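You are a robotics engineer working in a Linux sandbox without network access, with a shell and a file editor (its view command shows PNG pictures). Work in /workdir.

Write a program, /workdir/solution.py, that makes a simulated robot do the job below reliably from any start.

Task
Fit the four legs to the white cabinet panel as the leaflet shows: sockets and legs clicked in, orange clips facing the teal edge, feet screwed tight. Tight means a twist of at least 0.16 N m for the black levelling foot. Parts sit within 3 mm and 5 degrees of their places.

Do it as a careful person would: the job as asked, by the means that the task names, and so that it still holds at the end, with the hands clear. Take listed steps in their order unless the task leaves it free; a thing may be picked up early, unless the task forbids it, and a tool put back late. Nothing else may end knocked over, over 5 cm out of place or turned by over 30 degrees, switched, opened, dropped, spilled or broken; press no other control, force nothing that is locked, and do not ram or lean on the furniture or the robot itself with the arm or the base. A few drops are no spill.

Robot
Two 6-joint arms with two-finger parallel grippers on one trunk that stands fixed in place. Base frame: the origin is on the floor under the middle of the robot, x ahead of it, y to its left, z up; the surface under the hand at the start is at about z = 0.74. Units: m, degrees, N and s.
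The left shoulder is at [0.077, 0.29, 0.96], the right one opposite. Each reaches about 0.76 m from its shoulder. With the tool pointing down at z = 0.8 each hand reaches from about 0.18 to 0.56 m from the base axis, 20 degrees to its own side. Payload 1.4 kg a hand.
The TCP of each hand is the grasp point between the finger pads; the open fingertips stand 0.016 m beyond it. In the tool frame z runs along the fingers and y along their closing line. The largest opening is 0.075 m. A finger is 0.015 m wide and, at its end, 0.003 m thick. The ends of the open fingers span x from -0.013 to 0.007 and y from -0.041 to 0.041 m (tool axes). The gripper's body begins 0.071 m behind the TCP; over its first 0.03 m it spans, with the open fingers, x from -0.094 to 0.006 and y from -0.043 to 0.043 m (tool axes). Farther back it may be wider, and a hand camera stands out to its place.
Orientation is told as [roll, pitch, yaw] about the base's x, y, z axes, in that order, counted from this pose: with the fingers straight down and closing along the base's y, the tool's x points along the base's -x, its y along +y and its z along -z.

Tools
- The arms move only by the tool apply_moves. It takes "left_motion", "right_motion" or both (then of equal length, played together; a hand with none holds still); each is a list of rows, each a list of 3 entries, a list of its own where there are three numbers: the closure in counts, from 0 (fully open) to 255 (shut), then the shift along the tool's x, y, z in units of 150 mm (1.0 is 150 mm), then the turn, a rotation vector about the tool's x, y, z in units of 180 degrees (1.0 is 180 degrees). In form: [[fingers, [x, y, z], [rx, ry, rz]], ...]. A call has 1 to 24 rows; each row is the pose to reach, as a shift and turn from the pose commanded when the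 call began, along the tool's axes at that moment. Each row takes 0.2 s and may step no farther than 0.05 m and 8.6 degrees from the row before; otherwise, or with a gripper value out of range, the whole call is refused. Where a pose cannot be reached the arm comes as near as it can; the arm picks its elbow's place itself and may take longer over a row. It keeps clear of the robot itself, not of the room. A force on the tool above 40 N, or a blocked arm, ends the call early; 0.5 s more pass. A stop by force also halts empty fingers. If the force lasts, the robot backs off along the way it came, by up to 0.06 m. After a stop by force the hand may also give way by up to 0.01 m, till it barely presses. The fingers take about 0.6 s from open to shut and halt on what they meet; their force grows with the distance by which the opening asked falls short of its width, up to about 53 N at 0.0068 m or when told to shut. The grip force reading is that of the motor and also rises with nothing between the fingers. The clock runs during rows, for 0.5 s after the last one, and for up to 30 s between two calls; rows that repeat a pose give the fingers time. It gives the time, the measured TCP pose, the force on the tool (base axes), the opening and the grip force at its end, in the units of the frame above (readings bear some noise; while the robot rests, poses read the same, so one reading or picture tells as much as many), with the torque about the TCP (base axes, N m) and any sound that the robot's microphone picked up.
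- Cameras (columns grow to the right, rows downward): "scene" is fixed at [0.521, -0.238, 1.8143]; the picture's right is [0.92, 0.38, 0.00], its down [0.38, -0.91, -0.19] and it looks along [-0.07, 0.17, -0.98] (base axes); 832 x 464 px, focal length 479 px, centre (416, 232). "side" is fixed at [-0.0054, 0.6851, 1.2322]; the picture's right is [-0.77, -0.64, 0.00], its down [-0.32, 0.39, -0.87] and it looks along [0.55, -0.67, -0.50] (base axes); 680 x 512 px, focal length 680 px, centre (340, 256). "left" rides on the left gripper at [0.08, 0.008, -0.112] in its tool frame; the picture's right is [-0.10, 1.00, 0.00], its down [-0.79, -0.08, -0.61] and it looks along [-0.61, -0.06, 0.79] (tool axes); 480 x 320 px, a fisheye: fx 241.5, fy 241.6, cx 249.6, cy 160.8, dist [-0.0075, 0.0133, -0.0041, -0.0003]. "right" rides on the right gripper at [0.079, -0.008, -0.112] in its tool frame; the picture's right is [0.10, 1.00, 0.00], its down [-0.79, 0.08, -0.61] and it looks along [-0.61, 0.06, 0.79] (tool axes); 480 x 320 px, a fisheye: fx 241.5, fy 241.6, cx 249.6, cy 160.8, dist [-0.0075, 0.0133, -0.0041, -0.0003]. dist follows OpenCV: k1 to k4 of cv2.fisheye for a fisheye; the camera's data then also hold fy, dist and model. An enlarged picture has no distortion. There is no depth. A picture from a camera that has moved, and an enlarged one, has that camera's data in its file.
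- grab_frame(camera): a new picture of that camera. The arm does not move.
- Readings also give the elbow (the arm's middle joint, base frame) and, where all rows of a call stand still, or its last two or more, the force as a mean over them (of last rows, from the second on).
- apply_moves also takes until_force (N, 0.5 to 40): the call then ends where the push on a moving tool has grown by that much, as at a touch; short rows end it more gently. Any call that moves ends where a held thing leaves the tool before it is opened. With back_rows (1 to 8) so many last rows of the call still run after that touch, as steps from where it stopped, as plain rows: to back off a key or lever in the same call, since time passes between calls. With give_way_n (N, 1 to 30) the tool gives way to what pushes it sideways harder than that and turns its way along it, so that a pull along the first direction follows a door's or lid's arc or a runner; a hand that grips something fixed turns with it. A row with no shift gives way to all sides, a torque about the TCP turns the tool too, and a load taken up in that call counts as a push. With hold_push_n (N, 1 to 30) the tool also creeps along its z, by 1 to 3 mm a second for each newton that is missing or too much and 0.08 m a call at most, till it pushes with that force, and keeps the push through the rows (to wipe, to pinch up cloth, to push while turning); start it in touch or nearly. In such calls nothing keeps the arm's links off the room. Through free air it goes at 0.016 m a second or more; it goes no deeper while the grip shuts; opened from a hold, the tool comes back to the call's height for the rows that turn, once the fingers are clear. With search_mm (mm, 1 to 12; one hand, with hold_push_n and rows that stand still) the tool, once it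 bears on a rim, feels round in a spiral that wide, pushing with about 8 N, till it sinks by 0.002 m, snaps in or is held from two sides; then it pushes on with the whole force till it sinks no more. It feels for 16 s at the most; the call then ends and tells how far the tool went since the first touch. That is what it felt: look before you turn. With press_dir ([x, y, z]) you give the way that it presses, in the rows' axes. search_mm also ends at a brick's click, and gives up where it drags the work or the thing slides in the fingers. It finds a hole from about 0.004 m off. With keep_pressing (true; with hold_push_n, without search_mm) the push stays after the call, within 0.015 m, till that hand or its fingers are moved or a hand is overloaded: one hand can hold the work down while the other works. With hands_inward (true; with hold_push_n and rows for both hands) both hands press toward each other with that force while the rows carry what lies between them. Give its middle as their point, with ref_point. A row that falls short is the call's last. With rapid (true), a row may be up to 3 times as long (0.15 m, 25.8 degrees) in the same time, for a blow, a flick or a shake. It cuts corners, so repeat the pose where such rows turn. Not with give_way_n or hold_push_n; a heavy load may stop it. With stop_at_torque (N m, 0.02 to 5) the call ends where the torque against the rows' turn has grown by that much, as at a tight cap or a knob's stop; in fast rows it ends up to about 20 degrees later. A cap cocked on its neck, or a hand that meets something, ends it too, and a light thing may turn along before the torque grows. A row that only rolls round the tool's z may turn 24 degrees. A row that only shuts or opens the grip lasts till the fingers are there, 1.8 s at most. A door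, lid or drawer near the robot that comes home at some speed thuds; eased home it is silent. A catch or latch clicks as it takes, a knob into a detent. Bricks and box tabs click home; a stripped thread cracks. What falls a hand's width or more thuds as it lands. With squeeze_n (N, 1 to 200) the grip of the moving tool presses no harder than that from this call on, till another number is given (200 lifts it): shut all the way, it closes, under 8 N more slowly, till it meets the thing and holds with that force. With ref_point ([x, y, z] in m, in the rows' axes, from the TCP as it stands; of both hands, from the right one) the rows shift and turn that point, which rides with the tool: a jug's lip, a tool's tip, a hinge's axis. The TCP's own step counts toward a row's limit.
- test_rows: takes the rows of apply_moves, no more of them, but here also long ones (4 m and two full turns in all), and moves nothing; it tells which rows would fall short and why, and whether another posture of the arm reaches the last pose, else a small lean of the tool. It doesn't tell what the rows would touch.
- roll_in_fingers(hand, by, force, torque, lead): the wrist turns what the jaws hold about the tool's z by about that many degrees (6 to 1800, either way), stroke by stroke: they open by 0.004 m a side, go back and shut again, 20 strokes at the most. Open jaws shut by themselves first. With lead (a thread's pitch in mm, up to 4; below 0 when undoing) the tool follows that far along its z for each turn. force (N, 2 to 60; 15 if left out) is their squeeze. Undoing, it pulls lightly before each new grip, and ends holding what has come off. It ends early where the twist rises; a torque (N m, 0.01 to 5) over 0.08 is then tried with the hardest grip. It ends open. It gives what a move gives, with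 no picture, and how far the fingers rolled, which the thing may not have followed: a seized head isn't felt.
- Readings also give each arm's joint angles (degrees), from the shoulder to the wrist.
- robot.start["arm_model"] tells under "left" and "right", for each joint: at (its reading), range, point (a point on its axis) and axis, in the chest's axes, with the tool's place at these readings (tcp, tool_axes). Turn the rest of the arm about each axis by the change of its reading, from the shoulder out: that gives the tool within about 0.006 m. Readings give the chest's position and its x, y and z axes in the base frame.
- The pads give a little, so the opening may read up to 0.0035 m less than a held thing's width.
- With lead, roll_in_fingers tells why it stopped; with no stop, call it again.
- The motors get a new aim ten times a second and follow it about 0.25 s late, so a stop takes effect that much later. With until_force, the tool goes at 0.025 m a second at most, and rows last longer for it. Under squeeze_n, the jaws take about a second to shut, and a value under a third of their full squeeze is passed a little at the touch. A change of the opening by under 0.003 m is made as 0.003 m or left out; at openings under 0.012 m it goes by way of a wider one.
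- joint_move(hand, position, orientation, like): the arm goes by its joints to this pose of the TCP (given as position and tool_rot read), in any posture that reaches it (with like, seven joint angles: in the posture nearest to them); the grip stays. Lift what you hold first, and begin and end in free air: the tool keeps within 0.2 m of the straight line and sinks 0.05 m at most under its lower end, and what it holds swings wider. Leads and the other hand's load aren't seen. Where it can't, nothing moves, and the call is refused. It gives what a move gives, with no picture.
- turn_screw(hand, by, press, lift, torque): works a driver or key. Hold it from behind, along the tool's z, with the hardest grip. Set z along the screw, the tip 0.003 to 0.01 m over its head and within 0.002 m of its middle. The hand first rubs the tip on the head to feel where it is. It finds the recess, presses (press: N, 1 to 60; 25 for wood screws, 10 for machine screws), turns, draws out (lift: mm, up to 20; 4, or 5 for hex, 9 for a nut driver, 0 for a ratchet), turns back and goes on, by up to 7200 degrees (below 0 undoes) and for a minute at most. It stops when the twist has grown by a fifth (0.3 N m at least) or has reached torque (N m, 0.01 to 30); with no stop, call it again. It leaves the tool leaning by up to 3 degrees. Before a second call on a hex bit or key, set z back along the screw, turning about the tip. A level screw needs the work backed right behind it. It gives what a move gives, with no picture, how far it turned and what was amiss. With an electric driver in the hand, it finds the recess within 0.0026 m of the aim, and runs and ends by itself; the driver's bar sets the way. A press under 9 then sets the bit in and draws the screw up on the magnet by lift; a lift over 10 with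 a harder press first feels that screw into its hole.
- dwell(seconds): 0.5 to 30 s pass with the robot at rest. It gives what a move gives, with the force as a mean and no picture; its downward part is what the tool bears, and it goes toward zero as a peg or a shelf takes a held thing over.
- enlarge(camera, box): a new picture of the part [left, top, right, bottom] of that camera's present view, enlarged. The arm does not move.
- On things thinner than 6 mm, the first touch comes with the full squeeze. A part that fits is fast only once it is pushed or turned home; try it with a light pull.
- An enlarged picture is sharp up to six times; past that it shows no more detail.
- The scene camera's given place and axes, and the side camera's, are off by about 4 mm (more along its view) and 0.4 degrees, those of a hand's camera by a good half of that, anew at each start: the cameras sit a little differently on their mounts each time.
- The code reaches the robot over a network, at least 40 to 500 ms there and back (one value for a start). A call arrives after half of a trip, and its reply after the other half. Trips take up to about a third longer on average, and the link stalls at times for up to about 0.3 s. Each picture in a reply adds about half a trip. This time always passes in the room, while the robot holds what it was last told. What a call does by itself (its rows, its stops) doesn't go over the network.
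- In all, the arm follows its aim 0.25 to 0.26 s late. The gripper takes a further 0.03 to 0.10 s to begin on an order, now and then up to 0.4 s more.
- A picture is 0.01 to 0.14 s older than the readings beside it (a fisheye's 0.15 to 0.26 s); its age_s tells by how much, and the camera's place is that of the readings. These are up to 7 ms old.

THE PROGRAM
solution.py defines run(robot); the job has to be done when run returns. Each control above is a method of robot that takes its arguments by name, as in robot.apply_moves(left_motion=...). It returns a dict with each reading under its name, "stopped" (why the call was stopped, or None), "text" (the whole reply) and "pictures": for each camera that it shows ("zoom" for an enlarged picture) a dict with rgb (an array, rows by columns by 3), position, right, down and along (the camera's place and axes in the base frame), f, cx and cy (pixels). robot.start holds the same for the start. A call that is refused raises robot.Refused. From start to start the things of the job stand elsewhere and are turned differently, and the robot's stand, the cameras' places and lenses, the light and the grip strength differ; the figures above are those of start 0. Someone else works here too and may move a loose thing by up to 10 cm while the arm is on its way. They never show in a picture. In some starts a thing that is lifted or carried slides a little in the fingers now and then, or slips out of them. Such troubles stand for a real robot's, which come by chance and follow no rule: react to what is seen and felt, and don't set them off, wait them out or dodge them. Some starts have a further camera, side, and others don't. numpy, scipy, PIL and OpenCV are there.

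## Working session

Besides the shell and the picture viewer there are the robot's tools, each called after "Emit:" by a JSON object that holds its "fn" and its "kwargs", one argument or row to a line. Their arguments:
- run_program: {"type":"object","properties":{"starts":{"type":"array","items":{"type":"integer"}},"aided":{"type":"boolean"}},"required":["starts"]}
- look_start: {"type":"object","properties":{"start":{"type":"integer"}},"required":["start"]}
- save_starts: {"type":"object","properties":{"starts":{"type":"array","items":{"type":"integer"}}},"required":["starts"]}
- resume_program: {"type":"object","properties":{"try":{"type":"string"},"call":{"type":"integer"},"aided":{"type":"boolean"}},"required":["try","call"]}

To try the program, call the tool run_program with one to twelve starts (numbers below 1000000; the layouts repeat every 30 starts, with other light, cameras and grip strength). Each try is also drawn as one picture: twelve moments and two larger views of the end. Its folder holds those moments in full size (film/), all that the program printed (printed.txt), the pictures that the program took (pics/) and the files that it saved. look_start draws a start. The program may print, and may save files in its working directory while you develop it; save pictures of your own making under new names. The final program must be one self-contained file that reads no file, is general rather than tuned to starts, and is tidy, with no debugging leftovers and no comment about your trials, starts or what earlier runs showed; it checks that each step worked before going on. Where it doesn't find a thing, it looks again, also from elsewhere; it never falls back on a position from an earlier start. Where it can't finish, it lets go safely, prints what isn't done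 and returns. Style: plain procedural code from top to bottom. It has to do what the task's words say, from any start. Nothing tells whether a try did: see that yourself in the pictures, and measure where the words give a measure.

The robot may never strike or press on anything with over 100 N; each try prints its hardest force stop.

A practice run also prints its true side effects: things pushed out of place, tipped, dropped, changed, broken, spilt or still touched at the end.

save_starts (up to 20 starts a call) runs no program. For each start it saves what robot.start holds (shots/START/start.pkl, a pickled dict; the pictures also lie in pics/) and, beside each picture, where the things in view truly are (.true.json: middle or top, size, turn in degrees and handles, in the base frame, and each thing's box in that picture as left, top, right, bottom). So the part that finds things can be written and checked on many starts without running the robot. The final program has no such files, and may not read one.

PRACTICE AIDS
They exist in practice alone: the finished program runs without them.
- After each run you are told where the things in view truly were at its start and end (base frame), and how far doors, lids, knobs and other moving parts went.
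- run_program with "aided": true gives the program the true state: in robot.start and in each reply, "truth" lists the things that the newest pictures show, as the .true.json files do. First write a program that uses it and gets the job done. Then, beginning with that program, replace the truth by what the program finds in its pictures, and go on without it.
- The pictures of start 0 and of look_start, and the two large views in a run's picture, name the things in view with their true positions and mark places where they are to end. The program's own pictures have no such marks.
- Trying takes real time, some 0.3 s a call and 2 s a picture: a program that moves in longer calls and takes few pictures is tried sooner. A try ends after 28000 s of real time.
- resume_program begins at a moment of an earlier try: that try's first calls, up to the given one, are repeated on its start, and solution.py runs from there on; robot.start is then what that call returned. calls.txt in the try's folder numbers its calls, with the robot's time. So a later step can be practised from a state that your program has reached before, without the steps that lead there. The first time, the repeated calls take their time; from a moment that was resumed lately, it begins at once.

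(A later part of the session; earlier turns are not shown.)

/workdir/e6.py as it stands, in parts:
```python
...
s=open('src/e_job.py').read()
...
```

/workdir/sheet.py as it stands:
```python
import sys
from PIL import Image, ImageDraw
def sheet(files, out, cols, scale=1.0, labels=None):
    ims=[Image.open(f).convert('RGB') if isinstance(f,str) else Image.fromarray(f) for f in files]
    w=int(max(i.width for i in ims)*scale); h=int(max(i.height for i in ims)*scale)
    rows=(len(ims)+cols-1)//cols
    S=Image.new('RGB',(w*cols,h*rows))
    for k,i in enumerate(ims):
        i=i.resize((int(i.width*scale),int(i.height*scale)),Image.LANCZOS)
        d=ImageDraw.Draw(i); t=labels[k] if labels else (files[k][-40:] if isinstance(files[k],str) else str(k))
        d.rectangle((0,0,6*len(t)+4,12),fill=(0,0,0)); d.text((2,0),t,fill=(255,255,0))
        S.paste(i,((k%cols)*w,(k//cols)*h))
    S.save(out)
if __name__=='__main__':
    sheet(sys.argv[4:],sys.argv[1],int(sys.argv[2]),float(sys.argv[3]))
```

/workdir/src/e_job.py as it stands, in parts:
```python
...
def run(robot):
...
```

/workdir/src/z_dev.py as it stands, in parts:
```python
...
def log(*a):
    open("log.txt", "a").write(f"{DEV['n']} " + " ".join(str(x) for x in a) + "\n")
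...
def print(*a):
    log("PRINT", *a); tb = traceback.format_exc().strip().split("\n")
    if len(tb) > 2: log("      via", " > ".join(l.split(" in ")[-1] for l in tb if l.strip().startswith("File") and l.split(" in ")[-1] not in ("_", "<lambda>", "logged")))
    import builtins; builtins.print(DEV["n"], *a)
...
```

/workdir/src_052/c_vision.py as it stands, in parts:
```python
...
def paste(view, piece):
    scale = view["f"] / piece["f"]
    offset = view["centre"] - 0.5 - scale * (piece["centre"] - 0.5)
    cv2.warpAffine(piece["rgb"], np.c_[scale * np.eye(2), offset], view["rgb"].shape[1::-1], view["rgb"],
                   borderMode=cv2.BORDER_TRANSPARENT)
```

```bash
cd /workdir && sed -n 420,820p src/e_job.py
```

```text
        release = shift(z=above) @ pose
        cost, index = best_of(picking_costs(hand, {"kind": kind, "pose": release}, turns @ inverse(held["grip"])))
        if np.isfinite(cost):
            break
    else:
        raise Setback(f"there is no place to put the {kind} down")
    near, clear = way_out(kind)
    travel(hand, raised(release @ turns[index] @ inverse(held["grip"]), *clear))
    look_in_hand(hand)
    tool = release @ turns[index] @ inverse(held["grip"])
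    steer(hand, raised(tool, *near), 0.003)
    steer(hand, shift(z=-0.002) @ tool, 0.004)
    let_go(hand)
    JOB["loose"].append({"kind": kind, "pose": pose})
    steer(hand, tool @ shift(z=-HOVER), 0.01)


def drag(hand, part, tool, way, fingertip):
    """Draw a part along the table with the shut fingertips; where one is given, that corner bears on its top."""
    before = middle(part["kind"], part["pose"])
    approach(hand, part, raised(tool, 0.02, HOVER), 0)
    tool = shift(*(middle(part["kind"], part["pose"]) - before)[:2]) @ tool
    steer(hand, shift(z=0.03) @ tool, 0.002)
    steer(hand, tool, 0.002)
    for step in np.linspace(0, DRAG, 5):
        pulled = shift(*step * way) @ tool
        if fingertip is None:
            steer(hand, shift(*0.2 * step * way) @ pulled, 0.005)
        else:
            move(hand, [motor_angles(hand, shift(z=-0.005) @ pulled, 4 * (0.3 * way - UP), fingertip)], 0.2, rest=1)
    part.update(pose=shift(*DRAG * way) @ part["pose"], hidden=False)
    relax(hand)
    steer(hand, shift(z=0.03) @ pulled)


# ---------------------------------------------------------------- fitting

def insert(hand, hole):
    """Put the held part in at this hole, or on what stands there, and let go of it."""
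    held, snaps = ARM[hand]["held"], JOB["snaps"]
    kind = held["kind"]
    top = RIM[kind] - SEAT[kind]
    turns = spin("z", np.arange(0, 1 if kind == "clip" else 360, 5) * DEG)
    look_in_hand(hand)
    for attempt in range(3):
        tools = turns @ inverse(held["grip"])
        cost, index = best_of(placing_costs(hand, kind, hole, tools))
        if np.isinf(cost):
            break
        travel(hand, shift(z=top + 0.03) @ seat(kind, hole) @ tools[index])
        look_in_hand(hand)
        tool = turns[index] @ inverse(held["grip"])
        if np.isinf(placing_costs(hand, kind, hole, tool[None])[0]) and apart(tool, tools[index])[1] > 2 * DEG:
            continue
        tool = look_at_hole(hand, hole)[1] @ seat(kind, hole) @ tool
        for peck in range(5 + 3 * attempt):
            aside = shift(*0.0014 * np.sqrt(peck) * spin("z", 2.4 * peck + attempt)[:3, 0])
            if enters(hand, aside @ shift(z=top) @ tool) and sinks(hand, tool, snaps):
                relax(hand)
                JOB["fitted"].append({"kind": kind, "pose": seat(kind, hole), "hole": hole, "doubts": 0,
                                      "presses": 0, "turned": 0.0, "fast": JOB["snaps"] > snaps})
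                let_go(hand)
                steer(hand, shift(z=top + 0.03) @ tool, 0.012)
                return
        steer(hand, shift(z=top + 0.03) @ tool, 0.01)
        check_grip(hand)
    raise Setback(f"the {kind} does not go in")


def lean_on(hand, tool, force):
    """From about this pose, push down with that force. Returns how far below the pose the tool gets."""
    lag = ARM[hand]["aim"] - motor_angles(hand, tool)
    drive(hand, lag + pushing(hand, tool, (0, force)), 0.6, rest=2)
    return tool[2, 3] - tool_pose(hand)[2, 3]


def enters(hand, tool):
    """Set the held part on the rim, where the tool has this pose, and push lightly. Returns whether it gives way."""
    steer(hand, shift(z=0.005) @ tool, 0.003)
    for _ in range(4):
        miss = nudge(hand, shift(z=-0.001) @ tool)
        if length(miss[:2]) < 0.001 and miss[2] < 0.001 or miss[2] < -0.003:
            break
    if lean_on(hand, tool, 8 if ARM[hand]["held"]["kind"] == "socket" else 5) > 0.0035:
        return True
    relax(hand)
    return False


def sinks(hand, tool, snaps):
    """Bring a part that has entered down toward its seat, where the tool has this pose. Returns whether it goes."""
    kind = ARM[hand]["held"]["kind"]
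    if kind == "socket":
        press(hand, tool, snaps)
        return True
    offset = tool_pose(hand)[:3, 3] - tool[:3, 3]
    tool, goal = shift(*offset[:2] / 2) @ tool, 0.003 if kind == "leg" else 0.0
    for level in np.linspace(offset[2], goal, int(max(offset[2], 0) / 0.02) + 2)[1:]:
        if nudge(hand, shift(z=level) @ tool)[2] > 0.004 and lean_on(hand, shift(z=level) @ tool, 4) < -0.005:
            relax(hand)
            return False
    return True


def press(hand, tool, snaps, fingertip=None):
    """Press down ever harder, easing off each time, till there is one more snap than this.

    A fingertip on a leg is free to drift and tilt the leg, so each push is aimed against that.
    """
    rest, against = 0, np.zeros(2)
    for force in (14, 18, 22, 26, 30, 35):
        if JOB["snaps"] > snaps:
            return
        aim = shift(*against, tool_pose(hand)[2, 3] - tool[2, 3] - 0.002) @ tool
        stopped = drive(hand, pushing(hand, aim, (rest, force, force, force, 6), fingertip or (0, 0, 0)), 0.8)
        rest = 0 if stopped else 6
        if fingertip:
            against = np.clip(against + 0.8 * (tool - tool_pose(hand))[:2, 3], -0.015, 0.015)


def reach_for(part, tools, costs, gap, ways=((0.008, 0), (0.05, 0))):
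    """Bring the better hand near a fitted part, for the best of these poses. Returns the hand and that pose."""
    tools = part["pose"] @ tools
    rated = np.array([rate(hand, tools, gap, obstacles(), ways, costs(hand, tools)) for hand in HANDS])
    cost, (side, *index) = best_of(rated)
    if np.isinf(cost):
        raise Setback(f"the {part['kind']} cannot be reached")
    hand, tool = HANDS[side], tools[tuple(index)]
    travel(hand, raised(tool, *ways[-1]), gap)
    return hand, tool


def click_socket(socket):
    """Take hold of a socket that stands in its hole and press it home."""
    (tools, costs), snaps = grips("socket"), JOB["snaps"]
    hand, tool = reach_for(socket, tools, lambda hand, tools: costs + strain(hand, tools, 26), OPENING["socket"])
    tool = look_at_hole(hand, socket["hole"])[1] @ tool
    steer(hand, shift(z=0.012) @ tool, 0.002)
    nudge(hand, shift(z=-0.002) @ tool)
    set_fingers(hand, 0)
    press(hand, tool, snaps)
    relax(hand)
    socket["fast"] = JOB["snaps"] > snaps
    set_fingers(hand, OPENING["socket"])
    steer(hand, shift(z=0.04) @ tool, 0.01)
    if not socket["fast"]:
        raise Setback("the socket does not click in")


def click_leg(leg):
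    """Set a leg upright in its socket and press it home with the shut fingertips."""
    snaps, tilts = JOB["snaps"], np.arange(-35, 76, 5) * DEG
    if leg["presses"] == 3:
        pull_out(leg)
        raise Setback("the leg was taken out again")
    tools = shift(z=HEIGHT["leg"]) @ pointing(np.arange(0, 360, 10)[:, None] * DEG, tilts)
    tools = tools @ shift(-np.clip(0.05 * tilts, -0.008, 0.007), 0, -0.016)
    hand, tool = reach_for(leg, tools, lambda hand, tools: strain(hand, tools, 26) - tools[..., 2, 2] ** 2, 0)
    fingertip = tuple(carry(inverse(tool) @ leg["pose"], HEIGHT["leg"] * UP))
    upright, leaning = (change @ tool for change in look_at_hole(hand, leg["hole"]))
    steer(hand, shift(z=0.012) @ leaning, 0.002)
    nudge(hand, shift(z=-0.002) @ leaning)
    press(hand, upright, snaps, fingertip)
    relax(hand)
    leg.update(fast=JOB["snaps"] > snaps, presses=leg["presses"] + 1)
    steer(hand, shift(z=0.04) @ upright, 0.01)
    if not leg["fast"]:
        raise Setback("the leg does not click in")


def pull_out(leg):
    """Lift a leg out of its socket."""
    tools, costs = grips("leg")
    hand, tool = reach_for(leg, tools, lambda hand, tools: costs, OPENING["leg"], ((0, 0), (0.03, 0), (0.06, 0)))
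    grip = inverse(tool) @ leg["pose"]
    tool = look_at_hole(hand, leg["hole"])[1] @ tool
    steer(hand, shift(z=0.035) @ tool, 0.0015)
    steer(hand, tool, 0.002)
    set_fingers(hand, 0)
    ARM[hand]["held"] = {"kind": "leg", "grip": grip, "from": leg["pose"]}
    check_grip(hand)
    JOB["fitted"] = [other for other in JOB["fitted"] if other is not leg]
    steer(hand, shift(z=0.06) @ tool)


def best_strokes(foot):
    """The hand and the run of poses round the foot, clockwise from above, that turn it best."""
    tools, costs = grips("foot", True)
    tools, best = seat("foot", foot["hole"]) @ tools[::-1], (np.inf,)
    for hand in HANDS:
        rated = rate(hand, tools, OPENING["foot"], obstacles(), ((0, 0), (-0.012, 0), (0.035, 0)), costs)
        for count in range(4, 23):
            runs = np.max([np.roll(rated, -step, 0) for step in range(count)], 0) + 40 / (count - 1)
            cost, (first, style) = best_of(runs)
            if cost < best[0]:
                best = cost, hand, np.roll(tools, -first, 0)[:count, style]
    if np.isinf(best[0]):
        raise Setback("the foot cannot be turned")
    return best[1:]


def travel_down(angle):
    """How far a foot goes down its thread, which is three turns long, when it is turned by that much."""
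    return PITCH * np.minimum(angle / (2 * np.pi), 3)


def screw_tight(foot):
    """Turn the foot down stroke by stroke, slowly toward the end, till two strokes in turn meet a firm twist."""
    hand, tools = best_strokes(foot)
    travel(hand, shift(z=0.035) @ tools[0], OPENING["foot"])
    change = look_at_hole(hand, foot["hole"])[1]
    tools, axis, firm = change @ tools, change @ foot["pose"], 0
    first = travel_down(foot["turned"])
    while firm < 2:
        if foot["turned"] > 5 * 360 * DEG:
            raise Setback("the foot does not come tight")
        left = 2.7 * 360 * DEG - foot["turned"]
        step = 7.5 * DEG if left > 30 * DEG and not firm else 2 * DEG
        span = min((len(tools) - 1) * 7.5 * DEG, 22 * step, left if step > 2 * DEG else np.inf)
        angles = np.linspace(0, span, int(np.ceil(span / step - 1e-6)) + 1)
        sinking = shift(z=first - travel_down(foot["turned"] + angles))
        stroke = sinking @ axis @ spin("z", -angles) @ inverse(axis) @ tools[0]
        steer(hand, stroke[0], 0.0015)
        set_fingers(hand, 0)
        if abs(gap_of(hand) - WIDTH["foot"]) > 0.004:
            set_fingers(hand, OPENING["foot"])
            raise Setback("the fingers missed the foot")
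        start, aims = tool_pose(hand), motor_angles(hand, stroke, -3 * UP)
        move(hand, aims[:1])
        stopped = drive(hand, aims[1:], rest=1, stop_at_torque=0.22)
        turned = -vector_of(tool_pose(hand) @ inverse(start))[5]
        foot["turned"] += turned
        firm = firm + 1 if stopped and (not firm or turned < 10 * DEG) else 1 if stopped else 0
        relax(hand)
        set_fingers(hand, OPENING["foot"])
        move(hand, motor_angles(hand, stroke[:int(turned / angles[1]) + 1][::-1][::int(7.5 * DEG / step)]))
    foot["fast"] = True
    steer(hand, shift(z=0.035) @ tools[0], 0.01)


def turn_clip(clip):
    """Turn a fitted clip on its leg toward the teal edge."""
    home, others = seat("clip", clip["hole"]), obstacles(clip)
    turn = home @ spin("z", -np.clip(askew(clip), -30 * DEG, 30 * DEG)) @ inverse(home)
    (tools, costs), ways = grips("clip", True), ((0, 0), (0, 0.025), (0, 0.05), (0, 0.08))

    def turning_costs(hand, tools):
        holding = rate(hand, tools, WIDTH["clip"], others, costs=costs)
        return rate(hand, turn @ tools, OPENING["clip"], others, ways, holding)

    hand, tool = reach_for(clip, tools, turning_costs, OPENING["clip"], ways)
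    grip = inverse(clip["pose"]) @ tool
    change = look_at_panel(hand, clip["hole"])[1]
    tool = change @ tool
    steer(hand, tool @ shift(z=-0.02), 0.002)
    steer(hand, tool, 0.0012)
    set_fingers(hand, 0)
    clip["pose"] = clip["pose"] @ spin("z", -np.clip(askew(clip), -35 * DEG, 35 * DEG))
    tool = change @ clip["pose"] @ grip
    nudge(hand, tool)
    set_fingers(hand, OPENING["clip"])
    steer(hand, tool @ shift(z=-0.05))


def askew(clip):
    return heading(inverse(JOB["panel"]["pose"]) @ clip["pose"])


def face_edge(clip):
    """See that a fitted clip faces the teal edge, and turn it where it does not."""
    for attempt in range(7):
        hand = look_over(carry(clip["pose"], box_corners(BOXES["clip"][1])))
        if hand and look_at_clip(hand, clip):
            if abs(askew(clip)) < (2 + 0.2 * attempt) * DEG:
                clip["fast"] = True
                return
            turn_clip(clip)
    raise Setback("the clip is not seen to face the teal edge")


def fit_part(kind, hole):
    """Get a part of this kind to the hole and make it fast, going on from wherever that stands."""
    for turn in range(8):
        for part in stack_at(hole):
            if part["kind"] == kind:
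                if not part["fast"]:
                    {"socket": click_socket, "leg": click_leg, "clip": face_edge, "foot": screw_tight}[kind](part)
                return
        loose, fitted = count_of(kind, "loose"), count_of(kind, "fitted")
        time_to_look = turn == 0 and JOB["setbacks"] % 3 == (2 if fitted else 0)
        if not loose or time_to_look and loose + fitted < NEEDED[kind]:
            search(kind)
        plan = choose(kind, hole)
        if not plan:
            for part in JOB["loose"]:
                part["hidden"] = part.get("hidden") and part["kind"] != kind
            raise Setback(f"no {kind} can be reached")
        hand = plan["hand"]
        if "way" in plan:
            drag(hand, plan["part"], plan["tool"], plan["way"], plan["fingertip"])
            survey()
        elif pick(hand, plan["part"], plan["tools"], plan["costs"]):
            if "spot" in plan:
                put_down(hand, [plan["spot"]["pose"]])
            else:
                insert(hand, hole)
    raise Setback(f"no good grip on a {kind} was found")


def withdraw(hand):
    """Take the hand off whatever it touches, straight back to where it last stood free."""
    arm = ARM[hand]
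    haven, arm["haven"] = arm["haven"], None
    if gap_of(hand) < 0.01:
        arm["held"] = None
    if haven is not None and apart(tool_pose(hand), haven)[0] > 0.015:
        relax(hand)
        if arm["fingers"] == 255 and gap_of(hand) > 0.01 and not arm["held"]:
            set_fingers(hand, min(gap_of(hand) + 0.015, FULL_GAP))
        nudge(hand, haven)


def start_afresh():
    """Draw the hands back, put down what they hold and look at the table anew."""
    for hand in HANDS:
        withdraw(hand)
        if ARM[hand]["held"]:
            put_down(hand)
    survey()


def persist(step, *arguments):
    """Try a step till it works, each try from a fresh look at the table. Returns whether it did."""
    for JOB["setbacks"] in range(9):
        try:
            start_afresh()
            step(*arguments)
            return True
        except (Setback, JOB["robot"].Refused) as trouble:
            print(f"Setback: {trouble}.")
    return False


def begin(robot):
    """Note where the cameras sit on the hands, and park both arms."""
    JOB.update(robot=robot, readings=robot.start, chance=np.random.default_rng(0), snaps=0, scene_lift=0.0,
               panel={"kind": "panel", "pose": np.eye(4)}, fixtures=[], loose=[], fitted=[], misses=[])
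    for hand in HANDS:
        picture = robot.start["pictures"][hand]
        ARM[hand] = {"errors": np.zeros(len(ERROR_SPREAD)), "fingers": 0, "held": None, "haven": None, "known": False,
                     "camera": inverse(read_pose(hand)) @ camera_pose(picture),
                     "lens": np.array([picture["f"], picture["cx"], picture["cy"]])}
    for hand in HANDS:
        joint_move(hand, PARK[hand])


def fitting_order():
    """The leaflet's steps, each from the farthest hole to the nearest; holes 2 and 3 lie by the teal edge."""
    places = carry(JOB["panel"]["pose"], HOLES)
    holes = np.argsort(-np.min([length(places - SHOULDER[hand]) for hand in HANDS], 0))
    return [(kind, int(hole)) for kind in NEEDED for hole in holes if kind != "clip" or hole > 1]


def calibrate_arms():
    for hand in HANDS:
        if not ARM[hand]["known"]:
            calibrate(hand)


def check_clips():
    """See that the clips have kept their way while the feet were screwed on."""
    for part in JOB["fitted"]:
        if part["kind"] == "clip":
            face_edge(part)


def leave():
    """See that the hands have let go of everything."""
    if any(ARM[hand]["held"] for hand in HANDS):
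        raise Setback("a hand is not empty")


def run(robot):
    begin(robot)
    if not persist(calibrate_arms):
        print("Nothing is done: the work could not be seen well enough.")
        return
    todo = fitting_order()
    while todo and persist(fit_part, *todo[0]):
        todo.pop(0)
    undone = [f"the {kind} at hole {hole}" for kind, hole in todo]
    if not todo and not persist(check_clips):
        undone.append("the way that the clips face")
    persist(leave)
    print("Not done: " + ", ".join(undone) if undone else "All done.")
```

```bash
cd /workdir && cat src/z_dev.py mk.sh lg.sh ed.py t53.py t47.py t9.py; ls runs | tail -20
```

```text
# ================================================================ development only
import pickle, time, os, traceback
from PIL import Image
DEV = {"n": 0, "truth": {}, "t0": time.time()}
NAMES = {'socket': 'black leg socket', 'leg': 'grey cabinet leg', 'clip': 'orange plinth clip', 'foot': 'black levelling foot', 'panel': 'white cabinet panel'}
np.set_printoptions(precision=1, suppress=True, linewidth=200)
def log(*a):
    open("log.txt", "a").write(f"{DEV['n']} " + " ".join(str(x) for x in a) + "\n")
def hook(name):
    def deco(f):
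        old = globals()[name]
        globals()[name] = lambda *a, **k: f(old, *a, **k)
    return deco
@hook("ask")
def _(old, control, **k):
    r = old(control, **k); DEV["n"] += 1
    if control == "dwell" and k["seconds"] > 0.6: log("   dwell")
    if "truth" in r and r.get("pictures"): DEV["truth"] = r["truth"]
    extra = [f"{a}: {v}" for a, v in r.items() if not a.startswith(('left_', 'right_', 'chest', 'time', 'text', 'truth', 'pictures', 'stopped', 'stops', 'taken')) and 'joints allow' not in a and 'times; it' not in a]
    if extra or r.get("stopped"): log("   !", r.get("stopped") or "", extra or "")
    return r
def near_truth(kind, point):
    T = [t for t in DEV["truth"] if t["name"] == NAMES[kind]]
    return min(T, key=lambda t: length(np.array(t["centre"]) - point)) if T else None
def centre_of(part):
    return middle(part["kind"], part["pose"]) if part["kind"] != "clip" else carry(part["pose"], (0.009, 0, 0.008))
def versus(part):
    t = near_truth(part["kind"], centre_of(part))
    if not t: return ""
    return f"err{(centre_of(part) - t['centre'] - DEV.get('off', 0)) * 1000} tilt {tilt_of(part['pose']):.0f}/{t.get('tilt')}" + (
        f" head {wrap(heading(part['pose']) - (t['yaw'] - 90) * DEG) / DEG:.1f}" if part["kind"] == "clip" else "")
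def keep(view, name, things):
    im = np.ascontiguousarray(view["rgb"].astype(np.uint8))
    if "open" in view: im[view["open"] < 0.5, 2] = 160
    for t in things:
        if t["kind"] in HEIGHT:
            for p in visible_edges(view, t["kind"], t["pose"], 0.002)[1]: cv2.circle(im, (int(p[0]), int(p[1])), 1, (0, 255, 0), -1)
    Image.fromarray(im).save(f"z_{DEV['n']:04d}_{name}.jpg", quality=88)
    if name != "survey":
        v = {k: x for k, x in view.items() if k not in ("grey", "panel", "clip")}; v["rgb"] = v["rgb"].astype(np.uint8); v["open"] = v["open"].astype(np.uint8)
        pickle.dump((v, things, DEV["truth"], state()), open(f"z_{DEV['n']:04d}_{name}.pkl", "wb"))
def state():
    return {"JOB": {k: v for k, v in JOB.items() if k not in ("robot", "readings")}, "ARM": ARM, "off": DEV.get("off", 0), "n": DEV["n"],
            "readings": {k: v for k, v in JOB["readings"].items() if k not in ("pictures", "truth", "text")}}
@hook("hand_view")
def _(old, *a):
    DEV["view"] = old(*a)
    if DEV.get("calibrating"): DEV["calibrating"].append((dict(DEV["view"], rgb=DEV["view"]["rgb"].astype(np.uint8)), pickle.loads(pickle.dumps(state())), DEV["truth"]))
    return DEV["view"]
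@hook("sharp_scene")
def _(old, *a):
    DEV["whole_truth"] = DEV["truth"]; DEV["view"] = old(*a); return DEV["view"]
@hook("fit")
def _(old, *a):
    r = old(*a); DEV.setdefault("fits", []).append(r); return r
@hook("survey")
def _(old):
    old(); DEV["truth"] = DEV["whole_truth"]; pickle.dump((DEV["truth"], state()), open(f"s_{DEV['n']:04d}.pkl", "wb"))
    t = near_truth("panel", 0)
    if t: DEV["off"] = (carry(JOB["panel"]["pose"], (0.003, 0, 0)) - t["centre"]) * (1, 1, 0)
    log("survey", "".join(sorted(p["kind"][0] for p in JOB["loose"])), "panel", JOB["panel"]["pose"][:2, 3] * 1000, round(heading(JOB["panel"]["pose"]) / DEG, 1), "off", DEV.get("off", 0) * 1000)
    keep(DEV["view"], "survey", JOB["loose"] + JOB["fitted"] + [JOB["panel"]])
@hook("solve_errors")
def _(old, hand, sights):
    r = old(hand, sights); DEV["cal"] = r; return r
@hook("calibrate")
def _(old, hand):
    DEV["calibrating"] = [hand]
    try: old(hand)
    finally: log("calibrate", hand, DEV.get("cal", 0) * 1000); pickle.dump(DEV.pop("calibrating"), open(f"cal_{DEV['n']:04d}.pkl", "wb"))
@hook("match")
def _(old, *a):
    DEV["match"] = old(*a); return DEV["match"]
@hook("look_at")
def _(old, hand, part):
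    before = dict(part)
    try: old(hand, part)
    finally:
        m = DEV["match"]; log("  look_at", f"share {m['share']:.2f} found {m['outline']:.0f} moved", (centre_of(m) - centre_of(before)) * 1000, f"{np.arccos(np.clip(m['pose'][:3,2]@before['pose'][:3,2],-1,1))/DEG:.0f}deg", versus(m)); keep(DEV["view"], "at", [m])
@hook("look_in_hand")
def _(old, hand, *a):
    before = held_part(hand); DEV["fits"] = []; r = old(hand, *a); m = min(DEV["fits"], key=lambda f: np.abs(f["pose"] - held_part(hand)["pose"]).sum()); R = tool_pose(hand)[:3, :3]
    log("  in_hand", f"share {m['share']:.2f} found {m['outline']:.0f} moved", R.T @ (centre_of(m) - centre_of(before)) * 1000, R.T @ vector_of(m["pose"] @ inverse(before["pose"]))[3:] / DEG, versus(m))
    keep(DEV["view"], "hand", [m]); return r
@hook("look_at_hole")
def _(old, hand, hole, *a):
    DEV["fits"] = []
    try: return old(hand, hole, *a)
    finally:
        if len(DEV["fits"]) > 1 and DEV["fits"][1]["kind"] == "panel": log("  narrow", DEV["fits"].pop(0)["outline"])
        m = DEV["fits"][0]; d = carry(m["pose"], HOLES[hole]) - carry(JOB["panel"]["pose"], HOLES[hole])
        log("  at_hole", f"share {m['share']:.2f} found {m['outline']:.0f} moved", d * 1000, vector_of(m["pose"] @ inverse(JOB["panel"]["pose"]))[3:] / DEG,
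            *[f"| {p['kind']} {p['share']:.2f} {p['outline']:.0f} top {(carry(inverse(m['pose']), carry(p['pose'], HEIGHT[p['kind']] * UP)) - HOLES[hole] - (SEAT[p['kind']] + HEIGHT[p['kind']]) * UP) * 1000} tilt {tilt_of(inverse(m['pose']) @ p['pose']):.1f}" for p in DEV["fits"][1:]])
        keep(DEV["view"], "hole", DEV["fits"][1:] + [m])
@hook("choose")
def _(old, kind, hole):
    p = old(kind, hole)
    if not p: return p
    log(" plan", p["hand"], f"{p['cost']:.1f}", middle(kind, p["part"]["pose"]) * 1000, f"tilt {tilt_of(p['part']['pose']):.0f}", f"drag {p['way'][:2]*10} tool tilt {np.arccos(-p['tool'][2,2])/DEG:.0f}" if "way" in p else f"stage {p['spot']['pose'][:2,3]*1000}" if "spot" in p else ""); return p
@hook("steer")
def _(old, hand, tool, *a):
    n = DEV["n"]; old(hand, tool, *a)
    if DEV.get("verbose"): log("    steer", DEV["n"] - n, (tool_pose(hand)[:3, 3] - tool[:3, 3]) * 1000, f"{apart(tool_pose(hand), tool)[1] / DEG:.1f}deg lag", (ARM[hand]["aim"] - read_angles(hand)) / DEG)
@hook("set_fingers")
def _(old, hand, gap):
    n = DEV["n"]; old(hand, gap)
    if gap == 0 and DEV["n"] > n and gap_of(hand) > 0.002 and not DEV.get("screwing"): log("  shut", gap_of(hand), f"tilt {np.arccos(-tool_pose(hand)[2,2])/DEG:.0f}")
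@hook("enters")
def _(old, hand, tool):
    r = old(hand, tool); log("  enters", r, (tool_pose(hand)[:3, 3] - tool[:3, 3]) * 1000, f"tilt {np.arccos(-tool[2,2])/DEG:.0f}"); return r
@hook("sinks")
def _(old, hand, tool, snaps):
    r = old(hand, tool, snaps); log("  sinks", r, (tool_pose(hand)[:3, 3] - tool[:3, 3]) * 1000); return r
@hook("look_at_clip")
def _(old, hand, clip):
    DEV["fits"] = []
    try: return old(hand, clip)
    finally:
        if len(DEV["fits"]) > 1 and DEV["fits"][1]["kind"] == "panel": DEV["fits"].pop(0)
        m = max(DEV["fits"][1:] or DEV["fits"], key=lambda f: f["merit"]); P = DEV["fits"][0]
        log("  at_clip", f"panel {P['share']:.2f} {P['outline']} clip {m['share']:.2f} {m['outline']} askew {heading(inverse(P['pose']) @ m['pose']) / DEG:.1f}", (carry(inverse(P["pose"]), m["pose"][:3, 3]) - HOLES[clip["hole"]]) * 1000, versus(m))
        keep(DEV["view"], "clip", [m, P])
@hook("parts_in")
def _(old, view, known):
    r = old(view, known)
    if "on_camera" in view: log("  search", [(p["kind"], (middle(p["kind"], p["pose"]) * 1000).round().tolist(), round(p["share"], 2)) for p in r]); keep(view, "search", r)
    return r
@hook("pushing")
def _(old, hand, tool, forces, *a):
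    log("   push", max(forces), (tool_pose(hand)[:3, 3] - DEV.get("press", tool)[:3, 3]) * 1000); return old(hand, tool, forces, *a)
@hook("press")
def _(old, hand, tool, *a):
    DEV["press"] = tool
    try: return old(hand, tool, *a)
    finally: DEV.pop("press"); log("   pressed", (tool_pose(hand)[:3, 3] - tool[:3, 3]) * 1000, f"tilt {np.arccos(-tool[2,2])/DEG:.0f}")
@hook("drive")
def _(old, hand, *a, **k):
    start = tool_pose(hand); r = old(hand, *a, **k)
    if "stop_at_torque" in k: log("   stroke", f"{-vector_of(tool_pose(hand) @ inverse(start))[5] / DEG:.0f}", "z", round(tool_pose(hand)[2, 3] * 1000, 1), "T", reading(hand, "torque")[2], "F", reading(hand, "wrist_force"))
    return r
@hook("screw_tight")
def _(old, foot):
    DEV["screwing"] = True
    try: old(foot)
    finally: DEV["screwing"] = False; log("  turned", round(foot.get("turned", 0) / DEG))
@hook("persist")
def _(old, step, *a):
    def logged(*a):
        log("STEP", a, "t", round(time.time() - DEV["t0"]))
        pickle.dump(state(), open(f"state_{DEV['n']:04d}.pkl", "wb"))
        if DEV["n"] >= DEV.get("stop", 1e9): raise KeyboardInterrupt
        step(*a)
    return old(logged, *a)
def print(*a):
    log("PRINT", *a); tb = traceback.format_exc().strip().split("\n")
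    if len(tb) > 2: log("      via", " > ".join(l.split(" in ")[-1] for l in tb if l.strip().startswith("File") and l.split(" in ")[-1] not in ("_", "<lambda>", "logged")))
    import builtins; builtins.print(DEV["n"], *a)
@hook("run")
def _(old, robot):
    try:
        if not DEV.get("resume") and "script" in DEV:
            begin(robot); persist(calibrate_arms); survey(); return DEV["script"]()
        if not DEV.get("resume"): return old(robot)
        S = pickle.load(open(DEV["resume"], "rb")); S = S[-1] if isinstance(S, tuple) else S; JOB.update(S["JOB"], robot=robot, readings=S["readings"]); ARM.update(S["ARM"]); [a.setdefault("haven", None) for a in ARM.values()]; [(p.setdefault("presses", 0), p.setdefault("turned", 0.0)) for p in JOB["fitted"]]; DEV.update(off=S["off"], n=S["n"])
        if DEV.get("survey"): survey()
        if "script" in DEV: return DEV["script"]()
        todo = [s for s in fitting_order() if not any((p["kind"], p["hole"]) == s and p.get("fast") for p in JOB["fitted"])]
        while todo and persist(fit_part, *todo[0]): todo.pop(0)
        if not todo: persist(check_clips)
        persist(leave)
    except KeyboardInterrupt: pass
    finally: log("END t", round(time.time() - DEV["t0"]))
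#!/bin/bash
# mk.sh [python lines]: dev build;  mk.sh final: plain build
cd /workdir
if [ "$1" = final ]; then cat src/[a-y]_*.py > solution.py; else cat src/[a-z]_*.py > solution.py; echo "$1" >> solution.py; fi
python -c "import ast;ast.parse(open('solution.py').read())" && wc -l solution.py
#!/bin/bash
# lg.sh run [from] [to]
grep -v "   push\|dwell" /workdir/runs/$1/log.txt | awk -v a=${2:-0} -v b=${3:-99999} '$1>=a && $1<=b' | sed 's/the commanded pose is now the measured one//; s/  */ /g; s/\[ /[/g' | cut -c1-170
import re
def sub(path, old, new, count=1):
    path='/workdir/src/'+path; s=open(path).read()
    assert s.count(old)>=1, (path, old[:60]); assert count!=1 or s.count(old)==1, ('many',old[:60])
    open(path,'w').write(s.replace(old,new))
def func(path, name, new):
    path='/workdir/src/'+path; s=open(path).read()
    m=re.search(r'^def '+name+r'\(.*?(?=\n\n\n|\n?\Z)', s, re.S|re.M); assert m, name
    s=s[:m.start()]+new.strip('\n')+s[m.end():] if new.strip() else s[:m.start()]+s[m.end()+3:]
    open(path,'w').write(s)
exec(open('/workdir/t9.py').read().split("if __name__")[0])
from PIL import Image
v,things,T,S=load(sys.argv[1]); p=things[0]; kind=p['kind']; ims=[]
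g=lambda v: dict(v,rgb=np.clip(v['rgb']*2.2,0,255))
res=[]
for plain in (True,False):
  for dx in (-0.004,0,0.002,0.004,0.006):
    for a in (-3,0,3):
        c=middle(kind,p['pose']); pose=shift(*c)@shift(dx)@spin('z',a*DEG)@shift(*-c)@p['pose']
        r=fit(dict(v,plain=plain),kind,pose,(0.005, 0.005, 0.0015, 0.06, 0.06, 0.2),(0.002,0.002,0.001,0.001)); res.append((r['merit'],plain,r))
res.sort(key=lambda x:-x[0])
for m,plain,r in res[:12]: print(plain,f"{m:.0f} {r['share']:.2f}",(true_of(T,r)[1]-S['off'])*1000, np.arctan2(*r['pose'][1::-1,2])/DEG)
print(p['merit'],p['share'],(true_of(T,p)[1]-S['off'])*1000,np.arctan2(*p['pose'][1::-1,2])/DEG,true_of(T,p)[0])
best=[next(r for m,pl,r in res if pl==k) for k in (True,False)]
tone=tones(v,kind); t=np.clip(128+tone[0]/tone[2]*150,0,255).astype(np.uint8)
sheet([draw(g(v),[p]),draw(g(v),[best[0]]),draw(g(v),[best[1]]),np.dstack([t]*3)],'/tmp/a.png',4,1)
exec(open('/workdir/t9.py').read().split("if __name__")[0])
import re
# look_at replays: all poor ones, and all feet
for d in sorted(sum([glob.glob(f'runs/{p}_*') for p in sys.argv[2:]],[])):
    for l in open(d+'/log.txt'):
        if ' look_at ' not in l: continue
        n=int(l.split()[0]); sh=float(l.split('share ')[1].split()[0]); f=f'{d}/z_{n:04d}_at.pkl'
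        try: v,things,T,S=load(f)
        except Exception as e: continue
        kind=things[0]['kind']
        if not (sh<0.8 if sys.argv[1]=='poor' else kind=='foot'): continue
        old=things[0]; c=middle(kind,old['pose'])
        L=[p for p in JOB['loose'] if p['kind']==kind]
        if not L or 'table' not in JOB: continue
        part=min(L,key=lambda p:length(middle(kind,p['pose'])-c))
        t0=time.time(); m=match(v,kind,middle(kind,part['pose']),0.014,[part['pose']])
        t,e=true_of(T,m); eo=true_of(T,old)[1]
        print(d[5:],n,kind,f"old {sh:.2f}",(eo-S['off'])*1000,f"{tilt_of(old['pose']):.0f} new {m['share']:.2f} {m['outline']} m{m['merit']:.0f}",(e-S['off'])*1000,f"tilt {tilt_of(m['pose']):.0f}/{t.get('tilt')}",t['name'].split()[-1],f"{time.time()-t0:.0f}s",flush=True)
exec(open('/workdir/offl.py').read())
np.set_printoptions(precision=1)
def load(f):
    v,things,T,S=pickle.load(open(f,'rb')); JOB.update(S['JOB'],readings=S['readings']); ARM.update(S['ARM']); v=dict(big(v),open=v['open'].astype(np.float32)); return v,things,T,S
if __name__=='__main__':
  for f,hole,H in (('025_start0/z_0069',0,(530,75)),('025_start0/z_0111',0,(530,75)),('025_start0/z_0230',0,(530,75)),('025_start0/z_0268',1,(530,-135)),('020_start0/z_0145',2,(380,75)),('020_start0/z_0246',3,(380,-135))):
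    v,things,T,S=load(f'runs/{f}_hole.pkl'); hand=[h for h in HANDS if ARM[h]['held']][0]
    part=held_part(hand); hide(v,[]); r=fit(v,'socket',part['pose'],(0.01,0.01,0.01,0.2,0.2,0.2),(0.003,0.002,0.001,0.001))
    t,_=true_of(T,part); true=np.array(t['centre'])*1000-(*H,758); c=middle('socket',r['pose']); ray=unit(c-v['pose'][:3,3])
    hide(v,[part]+JOB['loose']+JOB['fitted']); p=fit(v,'panel',things[-1]['pose'],(0.02,0.02,0.02,0.1,0.1,0.1),(0.003,0.002,0.001,0.001))
    h0=carry(things[-1]['pose'],HOLES[hole]); h1=carry(p['pose'],HOLES[hole])
    print(f,'ray',ray,'same pic vs hand pic',(c-middle('socket',part['pose']))*1000,'rel err',(c-h0)*1000-true,'free panel',(h1-h0)*1000, vector_of(p['pose']@inverse(JOB['panel']['pose']))[3:]/DEG)
044_start187
045_start160
046_start160
047_start160
048_start138
049_start138
050_start138
051_start187
052_start202
052_start203
052_start204
052_start207
052_start208
052_start209
052_start217
052_start220
053_start202
053_start203
053_start208
054_start203
```

```bash
cd /workdir && cat offl.py t52.py t55.py | head -90; ./lg.sh 052_start204 295 325
```

```text
import pickle,glob,sys,time
from sheet import sheet
for f in sorted(glob.glob('/workdir/src/[a-y]_*.py')): exec(open(f).read())
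np.set_printoptions(precision=4,suppress=True,linewidth=150)
def big(v): return dict({k:x for k,x in v.items() if k not in('grey','panel','clip','open')},rgb=v['rgb'].astype(np.float32))
def draw(view,things,im=None,col=(0,255,0),sc=1):
    im=np.ascontiguousarray(view['rgb'].astype(np.uint8)) if im is None else im
    for t in things:
        if t['kind'] in HEIGHT or t['kind']=='panel':
            for p in visible_edges(view,t['kind'],t['pose'],0.003)[1]*sc: cv2.circle(im,(int(p[0]),int(p[1])),0,col,-1)
            if t['kind']=='leg': p=project(view,carry(t['pose'],(0,0,0.085)))*sc; cv2.circle(im,(int(p[0]),int(p[1])),3,(255,0,0),-1)
        elif t['kind'] in BOXES:
            cv2.polylines(im,[(project(view,carry(t['pose'],top_corners(t['kind'])))*sc).astype(np.int32)],True,(0,255,255),1)
    return im
KIND={'socket':'black leg socket','leg':'grey cabinet leg','clip':'orange plinth clip','foot':'black levelling foot'}
def mosaic(D):
    whole=big(D['whole']); zoom=D['tiles'][0]['f']/whole['f']
    view = {"rgb": cv2.resize(whole["rgb"], None, fx=zoom, fy=zoom), "pose": whole["pose"], "f": whole["f"] * zoom, "centre": whole["centre"] * zoom, "hidden": []}
    for t in D['tiles']: paste(view,big(t))
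    return view
def true_of(T,part):
    c=middle(part['kind'],part['pose']) if part['kind']!='clip' else carry(part['pose'],(0.009,0,0.008))
    t=min([t for t in T if t['name'] in KIND.values()],key=lambda t:length(np.array(t['centre'])-c))
    return t,c-t['centre']
exec(open('/workdir/t9.py').read().split("if __name__")[0])
D=pickle.load(open(sys.argv[1],'rb')); hand=D[0]; ims=[]; sights=[]
for k,(v,S,T) in enumerate(D[1:]):
    JOB.update(S['JOB'],readings=S['readings']); ARM.update(S['ARM']); v=big(v); hide(v,[]); pose=JOB['panel']['pose']
    if k<3: pose=rough_match(v,'panel',pose,0.07)[0]
    p=fit(v,'panel',pose,(0.02,0.02,0.02,0.08,0.08,0.08),(0.03,0.03,0.02,0.015,0.01,0.006,0.004,0.002,0.001,0.001))
    print(k,f"share {p['share']:.2f} {p['outline']}",vector_of(inverse(JOB['panel']['pose'])@p['pose'])*[1000,1000,1000,57,57,57],'q',read_angles(hand)/DEG,'lag',(ARM[hand]['aim']-read_angles(hand))/DEG,'oncam',v['on_camera'][:3,3]*1000)
    im=draw(v,[{'kind':'panel','pose':JOB['panel']['pose']}],col=(255,0,0)); ims.append(draw(v,[p],im))
    sights.append((read_angles(hand),v['on_camera'],unit(carry(inverse(v['pose'])@p['pose'],MARKS))))
print(solve_errors(hand,sights)*1000); print(ARM[hand]['errors']/ERROR_SPREAD)
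sheet(ims,'/tmp/a.png',5,0.8)
exec(open('/workdir/t9.py').read().split("if __name__")[0])
v,things,T,S=load('runs/052_start204/z_0317_hand.pkl'); goal=ARM['right']['aim'].copy()
v,things,T,S=load('runs/052_start204/z_0307_hand.pkl'); hand='right'; start=read_angles(hand); held=ARM[hand]['held']
print(start/DEG,goal/DEG,[(p['kind'],p['hole'],p['pose'][:2,3]*1000) for p in JOB['fitted'] if p['kind']=='leg'])
turns=spin("z", np.arange(0,360,5)*DEG); best_of(placing_costs(hand,'leg',3,turns@inverse(held['grip'])))
way=route(hand,start,goal,gap_of(hand),held,0.025); print(np.array(way)/DEG)
rows=np.array(small_steps(hand,way,0.7)); print(len(rows))
extra=np.array(PART_BALLS['leg']); balls=np.vstack([hand_balls(0.031), np.c_[carry(held["grip"], extra[:, :3]), extra[:, 3], extra[:, 3]]])
room=clearances(hand,rows,balls,obstacles())[0]
for q,r in zip(rows,room):
    P=true_links(hand,q)[6]@held['grip']; n=len(balls)
    print(q/DEG,'end',P[:3,3]*1000,'tilt',round(tilt_of(P)),'leg room',round(r[n-4:n].min()*1000),'all',round(r.min()*1000))
297 look_at share 0.85 found 146 moved [0.8 -0.1 1.5] 0deg err[0.6 -2.1 0. ] tilt 90/90
304 shut 0.0312 tilt 22
307 in_hand share 0.99 found 61 moved [-1.2 0.7 0.7] [0.2 -0.2 0.4] err[1.8 -2.1 -0.1] tilt 90/90
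317 in_hand share 0.60 found 57 moved [-2.6 -2.6 -9.8] [-0.2 -2.8 -0.6] err[-49.8 40.1 -32.9] tilt 4/93
```

```bash
cd /workdir && ./lg.sh 052_start204 317 345 | head -30; python - <<'E'
from PIL import Image
a=[Image.open(f'runs/052_start204/z_{n}_hand.jpg') for n in ('0307','0317')]
w=sum(i.width for i in a); h=max(i.height for i in a); s=Image.new('RGB',(w,h)); x=0
for i in a: s.paste(i,(x,0)); x+=i.width
s.save('/tmp/a.png'); print(s.size)
E
grep -h " in_hand" runs/05[2]_*/log.txt runs/043_*/log.txt | awk '{print $4}' | sort | uniq -c | head -40
```

```text
317 in_hand share 0.60 found 57 moved [-2.6 -2.6 -9.8] [-0.2 -2.8 -0.6] err[-49.8 40.1 -32.9] tilt 4/93
333 narrow 1
333 at_hole share 1.00 found 73 moved [-3.5 2. -0.4] [-0.1 0.3 -0.1] | socket 1.00 13 top [-0.1 -0.1 -0. ] tilt 0.1
337 enters True [-5.3 -3.4 -30.1] tilt 71
338 sinks True [-1.1 -1.1 0.2]
340 ! ['heard: thud']
344 at_hole share 1.00 found 119 moved [0.4 -0.4 1.1] [-0.3 0.4 -0.3] | leg 0.22 153 top [0.3 0.1 4. ] tilt 0.3
344 PRINT Setback: the leg does not stand in its place.
344 via persist > fit_part > click_leg > look_at_hole > see_fitted
(960, 480)
      1 0.42
      1 0.46
      1 0.58
      1 0.60
      2 0.67
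      2 0.68
      2 0.72
      1 0.75
      2 0.78
      1 0.79
      5 0.80
      1 0.81
      5 0.82
      3 0.83
      2 0.84
     10 0.85
      6 0.86
      9 0.87
      6 0.88
     13 0.89
     12 0.90
     14 0.91
     27 0.92
     23 0.93
     18 0.94
     22 0.95
     20 0.96
     31 0.97
     37 0.98
     33 0.99
    160 1.00
```

View /tmp/a.png

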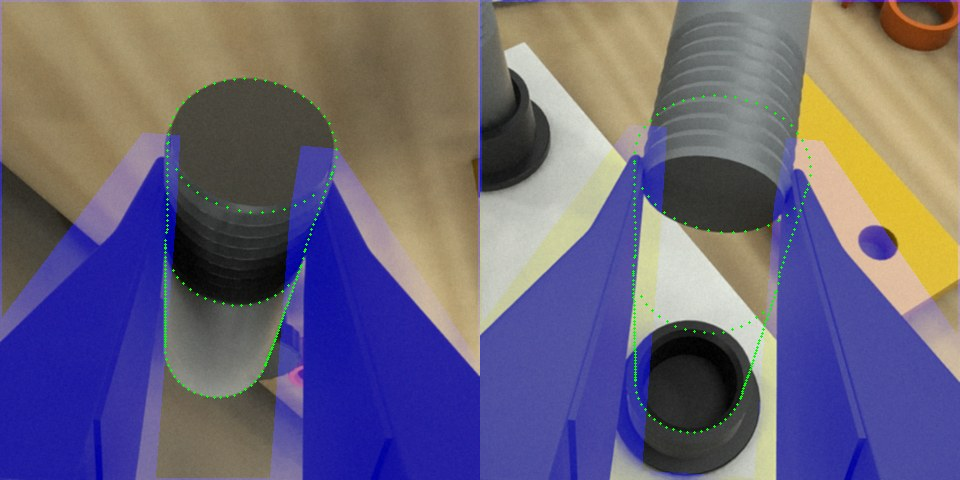

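```bash
cd /workdir && grep " in_hand" runs/05[2]_*/log.txt runs/04[13]_*/log.txt runs/037_*/log.txt | awk '$4<0.8' | sed 's/runs\///; s/\/log.txt//; s/  */ /g' | cut -c1-150; python - <<'E'
import subprocess,re
from sheet import sheet
import numpy as np
from PIL import Image
o=subprocess.run("grep ' in_hand' runs/052_*/log.txt runs/04[13]_*/log.txt runs/037_*/log.txt | awk '$4<0.8'",shell=True,capture_output=True,text=True).stdout
fs=[f"{l.split('/log')[0]}/z_{int(l.split(':')[1].split()[0]):04d}_hand.jpg" for l in o.strip().split('\n')]
sheet([np.array(Image.open(f)) for f in fs],'/tmp/a.png',6,0.6)
E
```

```text
052_start203:255 in_hand share 0.75 found 69 moved [-0.6 2.7 -3.2] [0.2 0.8 0.3] err[ 2. -3.3 5.7] tilt 90/89
052_start203:258 in_hand share 0.68 found 69 moved [ 0.6 -0.1 -0.5] [ 0.2 -0.1 0.4] err[ 2.7 -12.7 -2.2] tilt 1/2
052_start203:295 in_hand share 0.72 found 64 moved [-0.4 -1. -1.2] [0.2 0.2 0.3] err[ 3.3 -12.7 -5.9] tilt 0/0
052_start204:317 in_hand share 0.60 found 57 moved [-2.6 -2.6 -9.8] [-0.2 -2.8 -0.6] err[-49.8 40.1 -32.9] tilt 4/93
052_start208:719 in_hand share 0.79 found 78 moved [ 0.2 -0.2 -0.2] [ 0. 0.1 -0. ] err[2.3 1. 1. ] tilt 0/1
052_start220:839 in_hand share 0.46 found 61 moved [-4.4 -0.7 2.3] [-0.1 -0.3 -0. ] err[ 1.4 0.5 -3.3] tilt 1/1
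041_start128:413 in_hand share 0.72 found 62 moved [-1.5 -1.2 0.4] [-0.3 -0.4 -0.7] err[ 4.4 3.8 -0.3] tilt 89/89
041_start130:342 in_hand share 0.22 found 23 moved [-7.1 0.2 0.6] [ 0.2 -0.2 0.2] err[4.3 1.7 5. ] tilt 90/89
041_start130:345 in_hand share 0.00 found 34 moved [ 7. -0. -0.] [-0. -0. -0.] err[-3.4 4.7 4.8] tilt 1/2
041_start131:213 in_hand share 0.74 found 41 moved [-0.2 -0. 0.2] [ 0.2 -0.1 0.2] err[-1.2 -1.4 -6.9] tilt 89/99
041_start131:625 in_hand share 0.78 found 64 moved [-0.4 0.9 0. ] [ 0. -0.9 0.2] err[-1.6 1.2 -1.4] tilt 1/1
041_start132:353 in_hand share 0.00 found 34 moved [7. 0. 0.] [0. 0. 0.] err[-0.3 5.8 8.3] tilt 0/1
043_start133:244 in_hand share 0.58 found 70 moved [-1.6 0.2 1.1] [-0.9 -0.6 -1.6] err[ 1.7 -0.9 1.4] tilt 90/90
043_start135:381 in_hand share 0.72 found 66 moved [-3.8 0.2 4.1] [-0.4 -0.7 -0.5] err[-0.4 3.6 -1.2] tilt 90/90
043_start136:164 in_hand share 0.78 found 99 moved [-0.8 1.7 2.8] [ 0.1 -1.3 -0.2] err[-0. 1.5 0.7] tilt 1/1
043_start138:449 in_hand share 0.67 found 65 moved [-3.3 -0.3 4.7] [ 0.4 -0.2 0.5] err[ 1.1 -2.9 0.5] tilt 90/90
043_start138:510 in_hand share 0.67 found 54 moved [ 1.3 0.1 -1.6] [0.1 0.4 0.1] err[0.5 1.7 2.1] tilt 89/90
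043_start140:433 in_hand share 0.78 found 82 moved [-1.7 1.9 2.9] [-2.6 -1.4 -0.5] err[-2.3 5. -2.4] tilt 2/1 head 0.3
043_start160:308 in_hand share 0.68 found 77 moved [-1. 0.2 0.8] [0.2 1. 0.2] err[-0.1 -1.4 1.7] tilt 88/89
043_start160:1075 in_hand share 0.42 found 60 moved [ 2.3 0.2 -2.8] [0. 0.2 0. ] err[-2.6 -0.4 2.3] tilt 5/0
037_start125:485 in_hand share 0.76 found 67 moved [-0.9 -0. 1.3] [-0.2 0.5 -0.4] err[-1.1 -1.3 0.9] tilt 89/90
037_start85:223 in_hand share 0.03 found 38 moved [6.3 0.2 0.1] [0.1 0.1 0.1] err[ 2. -4.2 6.9] tilt 1/0
037_start98:573 in_hand share 0.75 found 46 moved [-3.8 -0.7 5.2] [-0.4 -3.1 -0.4] err[-0. -1.7 -0.9] tilt 90/90
```

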